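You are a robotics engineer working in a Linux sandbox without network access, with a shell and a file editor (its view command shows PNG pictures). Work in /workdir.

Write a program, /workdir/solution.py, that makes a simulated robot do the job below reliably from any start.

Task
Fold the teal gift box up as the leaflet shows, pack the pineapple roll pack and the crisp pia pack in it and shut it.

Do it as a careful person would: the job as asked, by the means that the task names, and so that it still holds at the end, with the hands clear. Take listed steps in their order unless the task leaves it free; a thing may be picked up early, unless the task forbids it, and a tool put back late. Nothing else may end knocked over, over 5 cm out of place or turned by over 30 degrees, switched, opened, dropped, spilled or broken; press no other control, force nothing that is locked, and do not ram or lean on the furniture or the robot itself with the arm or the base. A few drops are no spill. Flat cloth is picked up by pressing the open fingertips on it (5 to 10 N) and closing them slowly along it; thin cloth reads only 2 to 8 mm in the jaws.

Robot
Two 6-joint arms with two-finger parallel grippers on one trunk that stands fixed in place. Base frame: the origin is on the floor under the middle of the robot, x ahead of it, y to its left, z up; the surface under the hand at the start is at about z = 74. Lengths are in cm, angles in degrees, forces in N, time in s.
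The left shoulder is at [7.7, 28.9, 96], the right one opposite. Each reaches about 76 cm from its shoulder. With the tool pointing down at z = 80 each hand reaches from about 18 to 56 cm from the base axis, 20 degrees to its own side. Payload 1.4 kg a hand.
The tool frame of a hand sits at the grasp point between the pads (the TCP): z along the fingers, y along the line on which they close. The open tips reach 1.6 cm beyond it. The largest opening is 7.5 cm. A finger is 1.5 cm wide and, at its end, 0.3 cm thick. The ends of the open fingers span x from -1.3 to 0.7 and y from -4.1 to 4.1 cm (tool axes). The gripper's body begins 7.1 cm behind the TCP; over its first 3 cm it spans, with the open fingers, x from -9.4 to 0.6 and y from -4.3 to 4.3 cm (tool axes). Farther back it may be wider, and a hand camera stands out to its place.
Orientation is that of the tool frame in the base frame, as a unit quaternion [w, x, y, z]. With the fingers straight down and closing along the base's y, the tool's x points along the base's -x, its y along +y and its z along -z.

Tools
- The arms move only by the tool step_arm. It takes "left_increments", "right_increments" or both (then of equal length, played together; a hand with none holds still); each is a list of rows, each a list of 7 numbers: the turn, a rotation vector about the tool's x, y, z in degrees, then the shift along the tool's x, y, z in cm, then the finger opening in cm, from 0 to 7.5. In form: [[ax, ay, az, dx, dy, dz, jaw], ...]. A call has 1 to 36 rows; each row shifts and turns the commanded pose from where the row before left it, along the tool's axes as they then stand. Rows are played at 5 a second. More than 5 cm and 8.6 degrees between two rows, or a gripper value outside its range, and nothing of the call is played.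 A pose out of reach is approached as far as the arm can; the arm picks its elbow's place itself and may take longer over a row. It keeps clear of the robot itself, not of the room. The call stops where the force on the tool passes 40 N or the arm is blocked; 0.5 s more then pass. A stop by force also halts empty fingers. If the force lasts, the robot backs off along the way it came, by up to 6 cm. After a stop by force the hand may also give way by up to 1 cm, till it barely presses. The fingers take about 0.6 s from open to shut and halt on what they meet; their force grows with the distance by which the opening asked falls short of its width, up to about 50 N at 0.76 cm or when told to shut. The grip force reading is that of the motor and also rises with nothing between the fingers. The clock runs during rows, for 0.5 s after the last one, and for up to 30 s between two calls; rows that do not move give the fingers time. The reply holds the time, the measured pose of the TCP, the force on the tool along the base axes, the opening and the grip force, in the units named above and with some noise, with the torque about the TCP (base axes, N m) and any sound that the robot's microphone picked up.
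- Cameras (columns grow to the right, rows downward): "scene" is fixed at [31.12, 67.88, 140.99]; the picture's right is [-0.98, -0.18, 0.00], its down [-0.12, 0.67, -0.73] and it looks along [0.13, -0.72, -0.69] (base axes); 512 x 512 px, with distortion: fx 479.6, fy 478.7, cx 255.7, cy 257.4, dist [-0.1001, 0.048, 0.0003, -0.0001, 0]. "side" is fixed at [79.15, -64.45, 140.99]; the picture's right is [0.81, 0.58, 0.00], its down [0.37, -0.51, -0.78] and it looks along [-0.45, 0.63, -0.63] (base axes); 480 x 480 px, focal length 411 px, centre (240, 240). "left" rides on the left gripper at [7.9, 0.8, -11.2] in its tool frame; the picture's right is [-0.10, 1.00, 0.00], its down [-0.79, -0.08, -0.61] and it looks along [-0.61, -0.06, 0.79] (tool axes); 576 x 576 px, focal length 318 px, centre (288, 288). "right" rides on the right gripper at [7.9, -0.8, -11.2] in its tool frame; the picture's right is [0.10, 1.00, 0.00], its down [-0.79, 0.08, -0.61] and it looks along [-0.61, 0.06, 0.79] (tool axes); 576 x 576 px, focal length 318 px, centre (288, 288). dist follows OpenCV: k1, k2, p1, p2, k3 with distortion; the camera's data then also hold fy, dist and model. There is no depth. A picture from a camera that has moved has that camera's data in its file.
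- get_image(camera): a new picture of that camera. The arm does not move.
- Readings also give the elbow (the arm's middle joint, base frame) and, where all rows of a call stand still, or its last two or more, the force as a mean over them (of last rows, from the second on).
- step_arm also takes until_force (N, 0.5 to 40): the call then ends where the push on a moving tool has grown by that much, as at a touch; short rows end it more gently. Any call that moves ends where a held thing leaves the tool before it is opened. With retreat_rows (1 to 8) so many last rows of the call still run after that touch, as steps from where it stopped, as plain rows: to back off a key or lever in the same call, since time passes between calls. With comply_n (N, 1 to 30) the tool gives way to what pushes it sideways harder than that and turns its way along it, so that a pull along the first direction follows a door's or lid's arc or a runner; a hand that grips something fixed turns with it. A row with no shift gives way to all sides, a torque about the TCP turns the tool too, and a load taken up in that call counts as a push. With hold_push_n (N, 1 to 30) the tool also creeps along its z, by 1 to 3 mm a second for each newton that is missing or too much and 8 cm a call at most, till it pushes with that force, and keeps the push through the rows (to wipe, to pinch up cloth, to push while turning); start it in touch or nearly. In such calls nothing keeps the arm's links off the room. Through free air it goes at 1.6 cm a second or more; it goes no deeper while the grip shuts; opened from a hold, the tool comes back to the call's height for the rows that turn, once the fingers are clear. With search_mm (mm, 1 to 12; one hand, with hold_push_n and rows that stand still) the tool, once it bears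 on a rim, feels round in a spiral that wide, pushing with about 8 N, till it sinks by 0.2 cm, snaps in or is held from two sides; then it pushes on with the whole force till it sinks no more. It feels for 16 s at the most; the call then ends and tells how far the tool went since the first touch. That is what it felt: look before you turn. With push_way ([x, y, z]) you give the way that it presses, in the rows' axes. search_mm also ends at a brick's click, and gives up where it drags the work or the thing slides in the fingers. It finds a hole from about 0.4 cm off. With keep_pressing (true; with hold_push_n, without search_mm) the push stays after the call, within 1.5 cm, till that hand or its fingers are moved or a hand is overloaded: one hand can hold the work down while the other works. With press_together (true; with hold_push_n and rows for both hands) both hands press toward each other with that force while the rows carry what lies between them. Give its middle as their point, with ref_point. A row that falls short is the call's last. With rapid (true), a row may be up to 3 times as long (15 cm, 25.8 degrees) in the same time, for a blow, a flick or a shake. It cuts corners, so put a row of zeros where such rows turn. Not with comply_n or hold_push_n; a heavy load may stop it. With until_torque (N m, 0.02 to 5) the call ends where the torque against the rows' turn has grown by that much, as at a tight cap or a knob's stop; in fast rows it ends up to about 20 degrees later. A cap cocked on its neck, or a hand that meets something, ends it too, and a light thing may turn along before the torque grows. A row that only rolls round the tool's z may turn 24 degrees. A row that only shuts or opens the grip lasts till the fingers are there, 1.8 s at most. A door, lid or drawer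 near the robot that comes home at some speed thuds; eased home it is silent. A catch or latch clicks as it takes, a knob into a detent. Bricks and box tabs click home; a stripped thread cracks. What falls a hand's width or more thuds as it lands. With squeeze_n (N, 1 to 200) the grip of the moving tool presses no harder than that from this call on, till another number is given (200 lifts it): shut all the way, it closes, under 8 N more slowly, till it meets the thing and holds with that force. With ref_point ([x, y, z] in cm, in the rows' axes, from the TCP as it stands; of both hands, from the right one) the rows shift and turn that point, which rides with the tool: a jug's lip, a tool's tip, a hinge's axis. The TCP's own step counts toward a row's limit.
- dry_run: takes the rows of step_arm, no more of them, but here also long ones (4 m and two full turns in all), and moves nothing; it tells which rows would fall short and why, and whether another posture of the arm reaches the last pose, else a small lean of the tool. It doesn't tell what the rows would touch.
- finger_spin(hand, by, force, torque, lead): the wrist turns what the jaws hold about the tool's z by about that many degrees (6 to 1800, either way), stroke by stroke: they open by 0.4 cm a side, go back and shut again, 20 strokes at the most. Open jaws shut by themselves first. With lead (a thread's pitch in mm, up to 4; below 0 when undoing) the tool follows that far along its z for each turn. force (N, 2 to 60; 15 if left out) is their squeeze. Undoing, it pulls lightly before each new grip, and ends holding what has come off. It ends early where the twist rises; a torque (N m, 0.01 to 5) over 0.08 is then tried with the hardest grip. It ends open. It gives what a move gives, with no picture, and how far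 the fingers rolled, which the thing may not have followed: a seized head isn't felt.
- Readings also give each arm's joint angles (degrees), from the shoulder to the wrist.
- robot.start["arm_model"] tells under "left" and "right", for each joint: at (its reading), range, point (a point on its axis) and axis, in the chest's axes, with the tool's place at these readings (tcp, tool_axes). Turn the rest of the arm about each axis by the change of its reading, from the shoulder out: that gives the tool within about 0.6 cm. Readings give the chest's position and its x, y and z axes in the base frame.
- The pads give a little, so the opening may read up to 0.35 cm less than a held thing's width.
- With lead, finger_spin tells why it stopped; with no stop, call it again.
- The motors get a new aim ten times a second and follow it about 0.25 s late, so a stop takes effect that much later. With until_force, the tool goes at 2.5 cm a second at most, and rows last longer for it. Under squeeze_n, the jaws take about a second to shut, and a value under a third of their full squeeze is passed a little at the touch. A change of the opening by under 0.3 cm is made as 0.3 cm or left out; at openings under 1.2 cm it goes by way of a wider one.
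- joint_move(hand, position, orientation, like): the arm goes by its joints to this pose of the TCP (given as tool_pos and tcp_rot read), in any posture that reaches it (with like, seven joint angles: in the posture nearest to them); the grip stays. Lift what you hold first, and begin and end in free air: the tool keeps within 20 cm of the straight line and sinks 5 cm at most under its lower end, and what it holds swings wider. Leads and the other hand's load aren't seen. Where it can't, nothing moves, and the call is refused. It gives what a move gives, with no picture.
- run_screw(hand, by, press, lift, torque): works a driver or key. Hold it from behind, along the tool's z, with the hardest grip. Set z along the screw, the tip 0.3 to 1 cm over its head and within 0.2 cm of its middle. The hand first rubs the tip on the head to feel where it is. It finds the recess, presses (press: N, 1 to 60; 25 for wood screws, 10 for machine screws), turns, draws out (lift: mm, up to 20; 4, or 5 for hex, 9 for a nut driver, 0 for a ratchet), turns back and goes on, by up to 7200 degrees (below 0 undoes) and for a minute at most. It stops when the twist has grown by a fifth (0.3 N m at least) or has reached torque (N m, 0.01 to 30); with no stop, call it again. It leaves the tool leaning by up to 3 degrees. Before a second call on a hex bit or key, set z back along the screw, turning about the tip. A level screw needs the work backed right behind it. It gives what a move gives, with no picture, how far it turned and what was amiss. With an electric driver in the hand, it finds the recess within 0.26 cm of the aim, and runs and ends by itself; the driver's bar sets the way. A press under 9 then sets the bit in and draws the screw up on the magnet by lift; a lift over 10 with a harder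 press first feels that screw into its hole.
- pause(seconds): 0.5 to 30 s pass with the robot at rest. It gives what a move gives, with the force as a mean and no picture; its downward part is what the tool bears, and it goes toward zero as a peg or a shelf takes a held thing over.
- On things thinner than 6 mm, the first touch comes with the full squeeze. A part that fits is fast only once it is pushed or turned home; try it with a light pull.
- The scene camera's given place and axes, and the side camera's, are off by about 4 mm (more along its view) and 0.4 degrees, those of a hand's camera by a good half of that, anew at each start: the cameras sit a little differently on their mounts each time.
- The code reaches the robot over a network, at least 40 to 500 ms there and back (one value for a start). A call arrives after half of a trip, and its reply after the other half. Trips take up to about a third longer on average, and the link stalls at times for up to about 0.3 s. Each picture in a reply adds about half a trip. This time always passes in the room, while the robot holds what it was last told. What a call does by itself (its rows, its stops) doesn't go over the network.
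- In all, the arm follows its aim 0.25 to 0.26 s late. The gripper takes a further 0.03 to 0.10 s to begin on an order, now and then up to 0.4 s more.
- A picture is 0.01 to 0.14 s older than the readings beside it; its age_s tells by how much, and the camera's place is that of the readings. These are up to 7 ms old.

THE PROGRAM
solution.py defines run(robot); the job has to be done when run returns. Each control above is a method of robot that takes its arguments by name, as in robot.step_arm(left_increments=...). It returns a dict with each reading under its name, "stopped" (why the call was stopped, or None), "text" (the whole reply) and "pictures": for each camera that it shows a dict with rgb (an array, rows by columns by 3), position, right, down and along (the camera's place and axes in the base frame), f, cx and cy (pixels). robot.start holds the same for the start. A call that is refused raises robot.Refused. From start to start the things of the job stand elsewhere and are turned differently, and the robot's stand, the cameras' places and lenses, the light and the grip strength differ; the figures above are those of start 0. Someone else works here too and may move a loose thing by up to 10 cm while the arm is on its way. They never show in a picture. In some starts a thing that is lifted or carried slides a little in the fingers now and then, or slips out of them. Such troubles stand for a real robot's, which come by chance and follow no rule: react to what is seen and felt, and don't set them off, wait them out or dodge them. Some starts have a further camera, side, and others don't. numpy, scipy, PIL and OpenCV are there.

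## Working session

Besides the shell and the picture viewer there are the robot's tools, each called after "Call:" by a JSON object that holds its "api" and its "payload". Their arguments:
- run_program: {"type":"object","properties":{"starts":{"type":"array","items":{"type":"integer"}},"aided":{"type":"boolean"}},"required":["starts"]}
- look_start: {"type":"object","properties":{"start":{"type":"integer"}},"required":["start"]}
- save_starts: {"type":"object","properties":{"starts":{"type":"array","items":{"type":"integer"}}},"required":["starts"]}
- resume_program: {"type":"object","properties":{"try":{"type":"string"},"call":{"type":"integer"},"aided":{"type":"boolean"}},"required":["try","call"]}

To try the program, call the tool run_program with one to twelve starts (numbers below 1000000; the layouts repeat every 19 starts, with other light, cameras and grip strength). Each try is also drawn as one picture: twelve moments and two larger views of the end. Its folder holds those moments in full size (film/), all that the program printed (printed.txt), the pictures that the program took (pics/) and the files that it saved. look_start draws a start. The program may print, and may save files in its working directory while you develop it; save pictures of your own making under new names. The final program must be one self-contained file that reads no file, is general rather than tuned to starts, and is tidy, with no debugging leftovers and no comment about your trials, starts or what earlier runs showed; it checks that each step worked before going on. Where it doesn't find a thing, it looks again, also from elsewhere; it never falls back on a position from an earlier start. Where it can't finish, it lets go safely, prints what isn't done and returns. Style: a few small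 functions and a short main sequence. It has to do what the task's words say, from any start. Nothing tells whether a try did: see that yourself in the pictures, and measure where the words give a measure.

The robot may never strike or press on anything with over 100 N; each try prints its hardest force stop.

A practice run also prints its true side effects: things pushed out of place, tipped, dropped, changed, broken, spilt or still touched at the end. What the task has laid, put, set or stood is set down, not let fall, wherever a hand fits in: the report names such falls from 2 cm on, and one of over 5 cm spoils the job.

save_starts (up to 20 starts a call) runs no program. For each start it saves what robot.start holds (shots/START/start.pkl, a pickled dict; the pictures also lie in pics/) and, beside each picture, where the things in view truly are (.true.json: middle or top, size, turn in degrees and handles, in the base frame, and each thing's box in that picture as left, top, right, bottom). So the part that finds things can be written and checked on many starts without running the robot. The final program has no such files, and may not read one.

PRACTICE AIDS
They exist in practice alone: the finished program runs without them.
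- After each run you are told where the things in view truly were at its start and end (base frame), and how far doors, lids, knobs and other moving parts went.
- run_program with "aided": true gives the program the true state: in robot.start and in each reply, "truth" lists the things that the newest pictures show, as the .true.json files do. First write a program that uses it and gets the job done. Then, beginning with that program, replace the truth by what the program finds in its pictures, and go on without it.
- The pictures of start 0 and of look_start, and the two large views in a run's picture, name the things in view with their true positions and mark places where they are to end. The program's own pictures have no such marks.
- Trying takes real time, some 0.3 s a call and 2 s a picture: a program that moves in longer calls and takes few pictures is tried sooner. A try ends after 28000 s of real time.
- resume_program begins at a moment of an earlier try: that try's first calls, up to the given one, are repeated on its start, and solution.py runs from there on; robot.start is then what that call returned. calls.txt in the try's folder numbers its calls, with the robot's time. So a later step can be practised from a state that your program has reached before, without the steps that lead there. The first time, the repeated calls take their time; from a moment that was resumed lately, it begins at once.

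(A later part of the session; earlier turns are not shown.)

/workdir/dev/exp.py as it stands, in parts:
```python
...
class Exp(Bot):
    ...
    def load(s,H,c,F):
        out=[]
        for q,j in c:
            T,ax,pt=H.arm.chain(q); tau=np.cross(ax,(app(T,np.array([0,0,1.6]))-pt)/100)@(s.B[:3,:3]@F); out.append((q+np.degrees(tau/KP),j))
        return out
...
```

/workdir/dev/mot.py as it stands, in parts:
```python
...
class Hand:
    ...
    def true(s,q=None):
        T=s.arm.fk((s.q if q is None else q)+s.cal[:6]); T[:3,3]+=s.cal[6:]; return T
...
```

View /tmp/a.png

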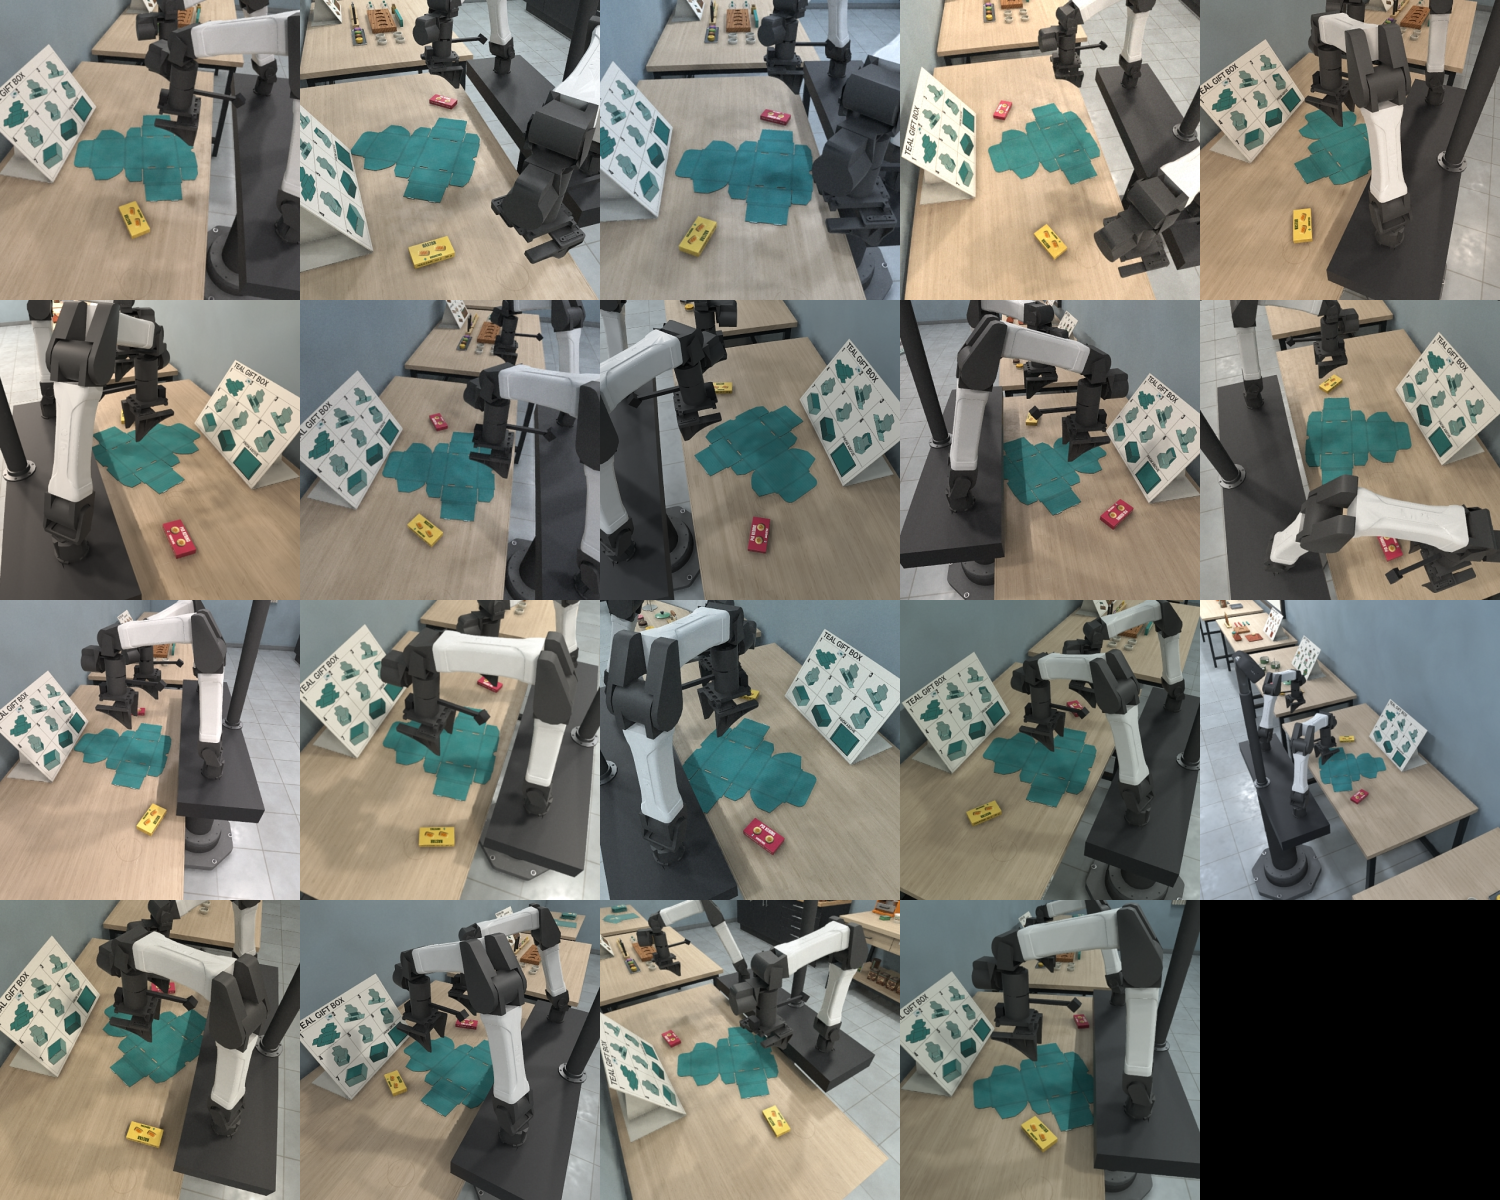

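```bash
cd /workdir; python3 - <<'E'
import pickle,cv2,numpy as np,json,sys
sys.path.insert(0,'dev')
from vis0 import *
np.set_printoptions(precision=2,suppress=True,linewidth=200)
ims=[]
for i in range(19):
    s=pickle.load(open(f'shots/{i}/start.pkl','rb')); out=[]
    for c in ('scene','side','left','right'):
        im=cv2.GaussianBlur(s['pictures'][c]['rgb'].astype(np.float32),(0,0),1)+8; a=np.log(im[...,1]/im[...,0]); b=np.log(im[...,2]/im[...,1]); v=im.mean(2)
        t=(a>.45); ring=cv2.dilate(t.astype(np.uint8),np.ones((25,25)))>cv2.dilate(t.astype(np.uint8),np.ones((9,9))); w=ring&(a<0)&(b<0)&(v>70)
        out.append('%s teal %.2f %.2f %3d tab %.2f %.2f %3d'%(c[:2],*[np.median(x[m]) if m.any() else 0 for m in(t,w) for x in (a,b,v)]))
    print(i,' | '.join(out))
    if i<10: ims.append(np.vstack([cv2.resize(s['pictures'][c]['rgb'][...,::-1],(290,290),interpolation=cv2.INTER_AREA) for c in('left','right')]))
cv2.imwrite('/tmp/a.png',np.vstack([np.hstack(ims[:5]),np.hstack(ims[5:])]))
print(json.load(open('shots/3/pics/000_scene.true.json'))if 0 else '')
E
ls shots/3/pics; head -c 700 shots/3/pics/*scene.true.json
```

```text
0 sc teal 0.62 -0.00 106 tab -0.10 -0.12 177 | si teal 0.58 -0.04 110 tab -0.14 -0.14 182 | le teal 0.61 -0.00 109 tab -0.12 -0.15 160 | ri teal 0.58 -0.03 114 tab -0.15 -0.18 170
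1 sc teal 0.66 0.01 113 tab -0.07 -0.10 182 | si teal 0.60 -0.04 100 tab -0.14 -0.18 153 | le teal 0.62 -0.03 101 tab -0.07 -0.14 137 | ri teal 0.67 0.00 111 tab -0.08 -0.14 157
2 sc teal 0.70 0.08 102 tab -0.03 -0.05 162 | si teal 0.65 0.04 101 tab -0.08 -0.09 167 | le teal 0.67 0.08  86 tab -0.07 -0.07 135 | ri teal 0.67 0.05  96 tab -0.08 -0.10 137
3 sc teal 0.59 -0.05 125 tab -0.13 -0.16 210 | si teal 0.59 -0.06 125 tab -0.08 -0.13 196 | le teal 0.55 -0.07  93 tab -0.17 -0.20 148 | ri teal 0.59 -0.06 109 tab -0.15 -0.21 165
4 sc teal 0.58 -0.06 100 tab -0.07 -0.10 173 | si teal 0.57 -0.06  96 tab -0.08 -0.11 156 | le teal 0.58 -0.06  95 tab -0.16 -0.22 146 | ri teal 0.56 -0.07  98 tab -0.18 -0.23 151
5 sc teal 0.58 -0.06 107 tab -0.07 -0.11 173 | si teal 0.63 -0.03 107 tab -0.09 -0.15 174 | le teal 0.61 -0.04 103 tab -0.13 -0.19 160 | ri teal 0.61 -0.03 108 tab -0.13 -0.17 158
6 sc teal 0.66 0.04  94 tab -0.07 -0.10 155 | si teal 0.65 0.02  98 tab -0.08 -0.09 165 | le teal 0.66 0.02  92 tab -0.09 -0.13 134 | ri teal 0.64 -0.02 104 tab -0.02 -0.08 189
7 sc teal 0.68 0.02  81 tab -0.07 -0.13 129 | si teal 0.70 0.02  86 tab -0.05 -0.12 139 | le teal 0.67 0.02  96 tab -0.08 -0.14 148 | ri teal 0.69 0.05  81 tab -0.08 -0.11 123
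8 sc teal 0.61 -0.01  96 tab -0.08 -0.10 152 | si teal 0.63 0.00  93 tab -0.10 -0.12 153 | le teal 0.62 -0.02  93 tab -0.13 -0.18 144 | ri teal 0.69 0.04 102 tab -0.07 -0.12 137
9 sc teal 0.62 -0.03  95 tab -0.09 -0.14 157 | si teal 0.62 -0.02  91 tab -0.12 -0.17 146 | le teal 0.65 -0.00  95 tab -0.10 -0.16 146 | ri teal 0.66 -0.05  85 tab -0.02 -0.06 187
10 sc teal 0.61 0.00 112 tab -0.11 -0.11 187 | si teal 0.65 0.02 119 tab -0.06 -0.08 193 | le teal 0.65 0.02 111 tab -0.10 -0.13 168 | ri teal 0.63 0.01 103 tab -0.12 -0.13 157
11 sc teal 0.63 -0.03 106 tab -0.08 -0.14 170 | si teal 0.66 -0.03 116 tab -0.07 -0.15 180 | le teal 0.66 -0.02  94 tab -0.09 -0.16 138 | ri teal 0.62 -0.04 120 tab -0.12 -0.18 165
12 sc teal 0.71 0.03  99 tab -0.04 -0.12 144 | si teal 0.69 0.01 103 tab -0.05 -0.14 149 | le teal 0.70 0.03 121 tab -0.05 -0.12 170 | ri teal 0.69 0.03 106 tab -0.06 -0.12 151
13 sc teal 0.69 -0.02  80 tab -0.06 -0.18 124 | si teal 0.64 -0.04  89 tab -0.09 -0.18 148 | le teal 0.65 -0.03  94 tab -0.10 -0.18 139 | ri teal 0.63 -0.06  96 tab -0.11 -0.22 141
14 sc teal 0.68 0.06  99 tab -0.06 -0.09 152 | si teal 0.69 0.06  93 tab -0.05 -0.08 147 | le teal 0.69 0.07  72 tab -0.05 -0.08 112 | ri teal 0.68 0.01 118 tab -0.06 -0.14 173
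15 sc teal 0.61 -0.06  96 tab -0.09 -0.16 160 | si teal 0.62 -0.07 108 tab -0.03 -0.11 168 | le teal 0.58 -0.07 103 tab -0.16 -0.22 147 | ri teal 0.59 -0.07  99 tab -0.15 -0.21 143
16 sc teal 0.64 -0.01  94 tab -0.02 -0.06 158 | si teal 0.62 -0.01  89 tab -0.09 -0.14 147 | le teal 0.67 0.03 103 tab -0.08 -0.13 144 | ri teal 0.63 -0.01 109 tab -0.11 -0.15 162
17 sc teal 0.65 -0.03 111 tab -0.08 -0.14 189 | si teal 0.63 -0.02 106 tab -0.09 -0.14 177 | le teal 0.72 -0.02  77 tab -0.05 -0.17 121 | ri teal 0.64 -0.06  89 tab -0.08 -0.16 165
18 sc teal 0.70 -0.01  84 tab -0.06 -0.16 128 | si teal 0.67 -0.01  92 tab -0.08 -0.16 144 | le teal 0.70 0.00  89 tab -0.06 -0.16 136 | ri teal 0.67 -0.09  76 tab -0.02 -0.10 182

000_left.json
000_left.png
000_left.true.json
000_right.json
000_right.png
000_right.true.json
000_scene.json
000_scene.png
000_scene.true.json
000_side.json
000_side.png
000_side.true.json
{"time_s": 0.0, "things": [{"name": "teal gift box", "centre": [37.6, -14.7, 74.1], "size": [16.6, 11.8, 0.3], "yaw": -78.0, "tilt": 0, "foot_top_z": [74.0, 74.3], "box": [239, 207, 314, 271]}, {"name": "pineapple roll pack", "centre": [49.4, 26.7, 74.9], "size": [10.0, 5.2, 1.8], "yaw": -61.0, "tilt": 0, "foot_top_z": [74.0, 75.8], "box": [228, 383, 285, 443]}, {"name": "teal gift box inside", "top": [38.0, -14.6, 74.3], "size": [12.2, 9.1], "yaw": -78.0}, {"name": "crisp pia pack", "centre": [59.5, -35.0, 74.9], "size": [10.0, 5.2, 1.8], "yaw": -114.0, "tilt": 0, "foot_top_z": [74.0, 75.8], "box": [158, 171, 192, 206]}, {"name": "teal gift box right front ear", "centre": [31.1, -26.8, 74.1
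```

View /tmp/a.png

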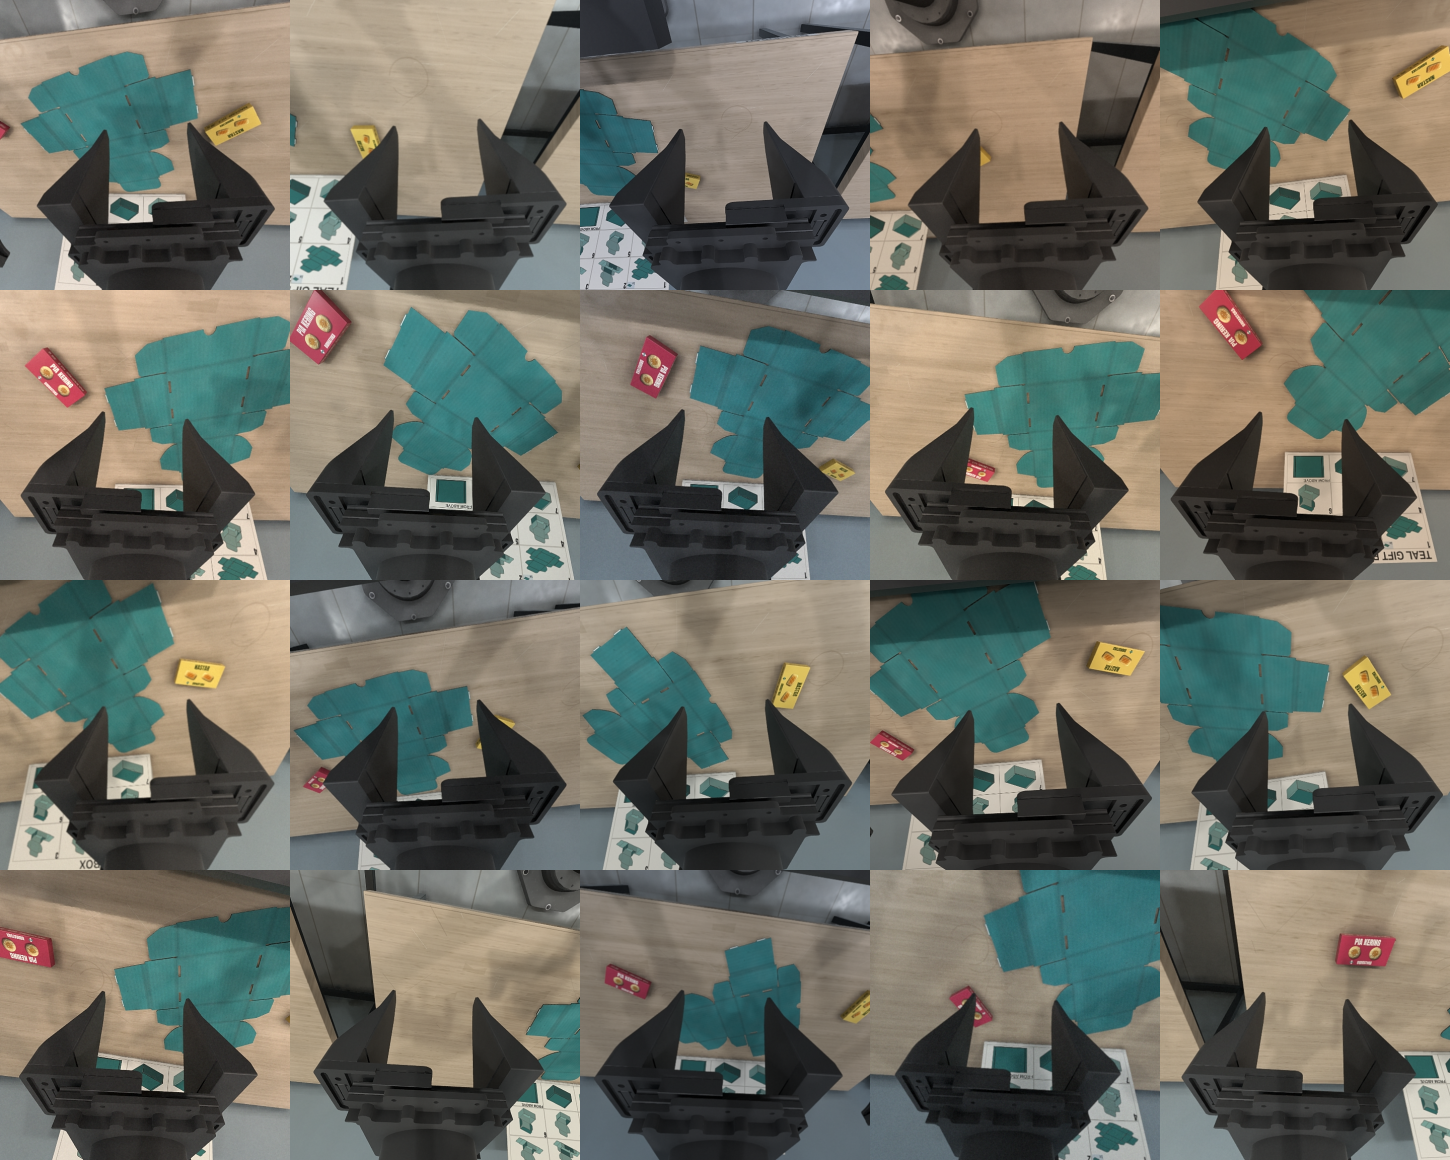

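```bash
cd /workdir && wc -l dev/*.py && cat dev/core.py dev/model.py
```

```text
   20 dev/base0.py
  214 dev/core.py
   92 dev/exp.py
   48 dev/fake.py
   76 dev/geo.py
   59 dev/h.py
   29 dev/kin0.py
   41 dev/model.py
   78 dev/mot.py
   25 dev/rect.py
   17 dev/show.py
  208 dev/steps.py
  208 dev/steps_085.py
   19 dev/t1.py
   11 dev/t2.py
   11 dev/t3.py
   31 dev/t4.py
   29 dev/t5.py
   13 dev/t6.py
   12 dev/t7.py
   29 dev/t8.py
   61 dev/vis0.py
 1331 total
import re

import cv2
import numpy as np
from scipy.spatial.transform import Rotation

TABLE = 74.0
JOINTS = [0, 1, 3, 4, 5, 6]
STICTION = np.array([.42, .95, .88, .9, .7, .75])
SAG = np.array([0, -.15, -.17, 0, 0, 0])
STIFFNESS = np.array([75, 75, 75, 11, 10, 10.])
DOWN = np.diag([-1., 1, -1])
TIP = np.array([.6, 0, 1.3])
OPEN = 7.5
EX, EY, EZ = np.eye(3)


class Trouble(Exception):
    """A step cannot be carried on."""


def turn(axis, degrees):
    return cv2.Rodrigues(np.radians(degrees) * np.asarray(axis, float))[0]


def turn_vector(rotation):
    return np.degrees(Rotation.from_matrix(rotation).as_rotvec())


def frame(rotation=np.eye(3), origin=(0, 0, 0)):
    pose = np.eye(4)
    pose[:3, :3], pose[:3, 3] = rotation, origin
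    return pose


def apply(pose, points):
    return np.asarray(points, float) @ pose[:3, :3].T + pose[:3, 3]


def gap(a, b):
    """Distance and angle between two poses."""
    cosine = (np.trace(a[:3, :3].T @ b[:3, :3]) - 1) / 2
    return np.linalg.norm(a[:3, 3] - b[:3, 3]), np.degrees(np.arccos(np.clip(cosine, -1, 1)))


def blend(a, b, share):
    twist = turn_vector(a[:3, :3].T @ b[:3, :3])
    return frame(a[:3, :3] @ turn(twist, share), a[:3, 3] + share * (b[:3, 3] - a[:3, 3]))


def attitude(heading, pitch=25, lean=0):
    """Fingers down, tilted to point along the heading by pitch and to its left by lean."""
    return turn(EZ, heading) @ turn(EX, lean) @ turn(EY, -pitch) @ DOWN


def hand_at(point, rotation, aside=0.):
    """The tool pose that puts the fingertip, or a point aside of it, at a point."""
    return frame(rotation, np.asarray(point, float) - rotation @ (TIP + aside * EY))


class Arm:
    """Kinematics of one arm, its calibration and what it was last told."""

    def __init__(self, start, side, model):
        chest = np.array(start['chest position'])
        self.side = side
        self.zero = np.array(model['at'])[JOINTS]
        self.low, self.high = (np.array(model['range'])[JOINTS] + [3, -3]).T
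        self.low[2] = 22
        self.pivots = np.array(model['point'])[JOINTS] + chest
        axes = np.array(model['axis'])[JOINTS]
        self.axes = axes / np.linalg.norm(axes, axis=1)[:, None]
        self.home = frame(Rotation.from_matrix(np.array(model['tool_axes']).T).as_matrix(), model['tcp'] + chest)
        self.error = np.zeros(9)
        self.jaw = OPEN
        self.read(start)
        self.rebase()

    def chain(self, joints):
        link, axes, pivots = np.eye(4), [], []
        for axis, pivot, angle in zip(self.axes, self.pivots, joints - self.zero):
            axes.append(link[:3, :3] @ axis)
            pivots.append(apply(link, pivot))
            rotation = turn(axis, angle)
            link = link @ frame(rotation, pivot - rotation @ pivot)
        return link @ self.home, np.array(axes), np.array(pivots)

    def invert(self, pose, joints, offset=0):
        for _ in range(40):
            now, axes, pivots = self.chain(joints)
            miss = np.r_[pose[:3, 3] - now[:3, 3], 15 * np.radians(turn_vector(pose[:3, :3] @ now[:3, :3].T))]
            if np.linalg.norm(miss) < .01:
                break
            slope = np.r_[np.cross(axes, now[:3, 3] - pivots).T, 15 * axes.T]
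            change = np.degrees(np.linalg.solve(slope.T @ slope + .3 * np.eye(6), slope.T @ miss))
            joints = np.clip(joints + change * min(1, 25 / np.abs(change).max()), self.low + offset, self.high + offset)
        return joints, np.linalg.norm(miss)

    def true_pose(self, joints=None, error=None):
        error = self.error if error is None else error
        return frame(origin=error[6:9]) @ self.chain((self.joints if joints is None else joints) + error[:6])[0]

    def solve(self, pose, near, slack=.3):
        joints, miss = self.invert(frame(origin=-self.error[6:9]) @ pose, near + self.error[:6], self.error[:6])
        if miss > slack:
            raise Trouble(f'the {self.side} hand cannot reach {np.round(pose[:3, 3])}')
        return joints - self.error[:6]

    def read(self, reply):
        w, x, y, z = reply[self.side + '_tcp_rot']
        self.reading = frame(Rotation.from_quat([x, y, z, w]).as_matrix(), reply[self.side + '_tool_pos'])
        self.joints = self.invert(self.reading, np.array(reply[self.side + '_joint angles'])[JOINTS])[0]
        self.width = reply[self.side + '_width']
        self.force = np.array(reply[self.side + '_contact_force'])
        self.torque = np.array(reply[self.side + '_wrist_torque'])

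    def rebase(self):
        """Carry on from where the arm stands."""
        self.sent, self.aim, self.goal = self.reading, self.joints, self.true_pose()
        self.drag, self.trim, self.push = np.zeros(6), np.zeros(6), np.zeros(3)

    def order(self):
        """The pose to command so that the soft joints come to their aim against friction and load."""
        pose, axes, pivots = self.chain(self.aim)
        torque = np.cross(axes, (apply(pose, TIP) - pivots) / 100) @ self.push
        return self.chain(self.aim + self.drag + self.trim + SAG + np.degrees(torque / STIFFNESS))[0]

    def orders(self, count=1):
        return count * [(self.order(), float(self.jaw))]

    def rows(self, pose, jaw):
        """Rows from the last commanded pose to this one."""
        start, self.sent = self.sent, pose
        distance, angle = gap(start, pose)
        count = int(max(distance / 4.8, angle / 8.3)) + 1
        twist, shift = turn_vector(start[:3, :3].T @ pose[:3, :3]) / count, (pose[:3, 3] - start[:3, 3]) / count
        return [[*twist.tolist(), *(shift @ start[:3, :3] @ turn(twist, i)).tolist(), jaw] for i in range(count)]

    def tip(self, aside=0.):
        return apply(self.true_pose(), TIP + aside * EY)


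class Hand(Arm):
    """An arm that moves."""

    def __init__(self, robot, side, model=None):
        super().__init__(robot.start, side, model or robot.start['arm_model'][side])
        self.robot, self.heard = robot, ''
        self.sign = 1 if side == 'left' else -1

    def plan(self, *poses, jaw=None, push=(0, 0, 0), step=3., swing=7., rest=1, slack=.3):
        """Orders through the poses, with an opening and a force to exert: one for all poses or one for each."""
        pushes = np.broadcast_to(np.asarray(push, float), (len(poses), 3))
        jaws = np.broadcast_to(self.jaw if jaw is None else jaw, len(poses))
        way, aim, goal, force, opening = [], self.aim, self.goal, self.push, jaws[0]
        for pose, wanted, width in zip(poses, pushes, jaws):
            distance, angle = gap(goal, pose)
            count = int(max(distance / step, angle / swing, np.linalg.norm(wanted - force) / 9)) + 1
            for share in np.arange(1, count + 1) / count:
                aim = self.solve(blend(goal, pose, share), aim, slack)
                way.append((aim, force + share * (wanted - force), opening + share * (width - opening)))
            goal, force, opening = pose, wanted, width
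        self.goal, orders = goal, []
        for aim, self.push, self.jaw in way:
            self.drag = np.clip(self.drag + 10 * (aim - self.aim), -STICTION, STICTION)
            self.aim, self.trim = aim, self.trim * .7
            orders += self.orders()
        return orders + self.orders(rest)

    def move(self, *poses, **how):
        options = {name: how.pop(name) for name in ('squeeze_n',) if name in how}
        play({self: self.plan(*poses, **how)}, **options)

    def settle(self, within=.15, tries=3, limit=2.):
        """Correct what friction and load have left of the way to the goal."""
        for _ in range(tries):
            if np.linalg.norm(self.tip() - apply(self.goal, TIP)) < within:
                break
            miss = self.aim - self.joints
            off = np.abs(miss) > [.08, .1, .1, .2, .2, .3]
            onward = miss * self.drag > .5 * np.abs(miss) * STICTION
            self.trim = np.clip(self.trim + off * miss * np.where(onward, 1, .4), -limit * 20 / STIFFNESS ** .6, limit * 20 / STIFFNESS ** .6)
            self.drag = np.where(off, np.sign(miss) * STICTION, self.drag)
            play({self: self.orders(2)})

    def grip(self, jaw, squeeze=200, rest=4):
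        self.jaw = jaw
        play({self: self.orders(rest)}, squeeze_n=squeeze)


def play(plans, **options):
    """Play the orders of one hand or of both together."""
    robot, done, length = next(iter(plans)).robot, 0, max(map(len, plans.values()))
    while done < length:
        rows, owners = {hand: [] for hand in plans}, []
        while done < length and len(owners) < 33:
            new = {hand: hand.rows(*orders[min(done, len(orders) - 1)]) for hand, orders in plans.items()}
            count = max(map(len, new.values()))
            for hand in plans:
                rows[hand] += new[hand] + (count - len(new[hand])) * [[0.] * 6 + new[hand][-1][6:]]
            done += 1
            owners += count * [done]
        reply = robot.step_arm(**{hand.side + '_increments': rows[hand] for hand in plans}, **options)
        lost = re.search(r'row (\d+).*held thing left', reply['stopped'] or '')
        hitch = reply['stopped'] or next((line for line in reply['text'].split('\n') if 'short' in line), None)
        for hand in plans:
            hand.read(reply)
            hand.heard += reply['text']
            if lost:
                hand.sent, done = hand.reading, owners[int(lost[1]) - 1]
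            elif hitch:
                hand.rebase()
        if hitch and not lost:
            raise Trouble(hitch)
from core import *

CARD = .3


def mirrored(half):
    return half + [(x, -y) for x, y in half[::-1]]


def blank_panels():
    """Each panel of the flat blank: its parent, its crease (a point and an axis) and its outline."""
    ear = [(6.15, 8), (6.15, 13.4), (10, 13.4), (11.55, 10.7), (11.65, 8)]
    panels = {
        'base': (None, (0, 0), EX, mirrored([(-5.85, 8.25), (5.85, 8.25)])),
        'front': ('base', (-5.85, 0), EY, mirrored([(-10.85, .3), (-11.3, .9), (-11.85, 1), (-11.85, 8), (-5.85, 8)])),
        'back': ('base', (5.85, 0), -EY, mirrored([(5.85, 8), (11.95, 8)])),
        'lid': ('back', (11.95, 0), -EY, mirrored([(11.95, 7.2), (23.4, 7.2)])),
        'tuck': ('lid', (23.4, 0), -EY, mirrored([(23.4, 6.7), (26.8, 6.7), (27.9, 6.4), (28.55, 5.6), (28.8, 4.7)]))}
    for side, sign in ('left', 1), ('right', -1):
        for name, parent, outline in (
                ('front ear', 'front', [(-x, y) for x, y in ear[::-1]]),
                ('back ear', 'back', ear),
                ('wing', 'lid', [(12, 7.2), (12.6, 8.8), (13.5, 10), (15, 11.3), (16.8, 12.35), (20.6, 12.35), (22.7, 7.2)]),
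                ('outer', 'base', [(-5.85, 8.25), (-5.85, 14.35), (5.85, 14.35), (5.85, 8.25)]),
                ('top', f'{side} outer', [(-5.6, 14.35), (-5.6, 15.1), (5.6, 15.1), (5.6, 14.35)]),
                ('inner', f'{side} top', [(-5.4, 15.1), (-5.25, 20.9), (5.25, 20.9), (5.4, 15.1)])):
            outline = [(x, sign * y) for x, y in outline][::sign]
            panels[f'{side} {name}'] = (parent, outline[0], sign * EX, outline)
    return panels


PANELS = blank_panels()


def panel_pose(name, folds):
    """Where a panel of the flat blank goes in the box's frame when the creases stand at these angles."""
    parent, point, axis, _ = PANELS[name]
    if parent is None:
        return np.eye(4)
    pivot, rotation = np.array([*point, CARD / 2]), turn(axis, folds.get(name, 0))
    return panel_pose(parent, folds) @ frame(rotation, pivot - rotation @ pivot)
```

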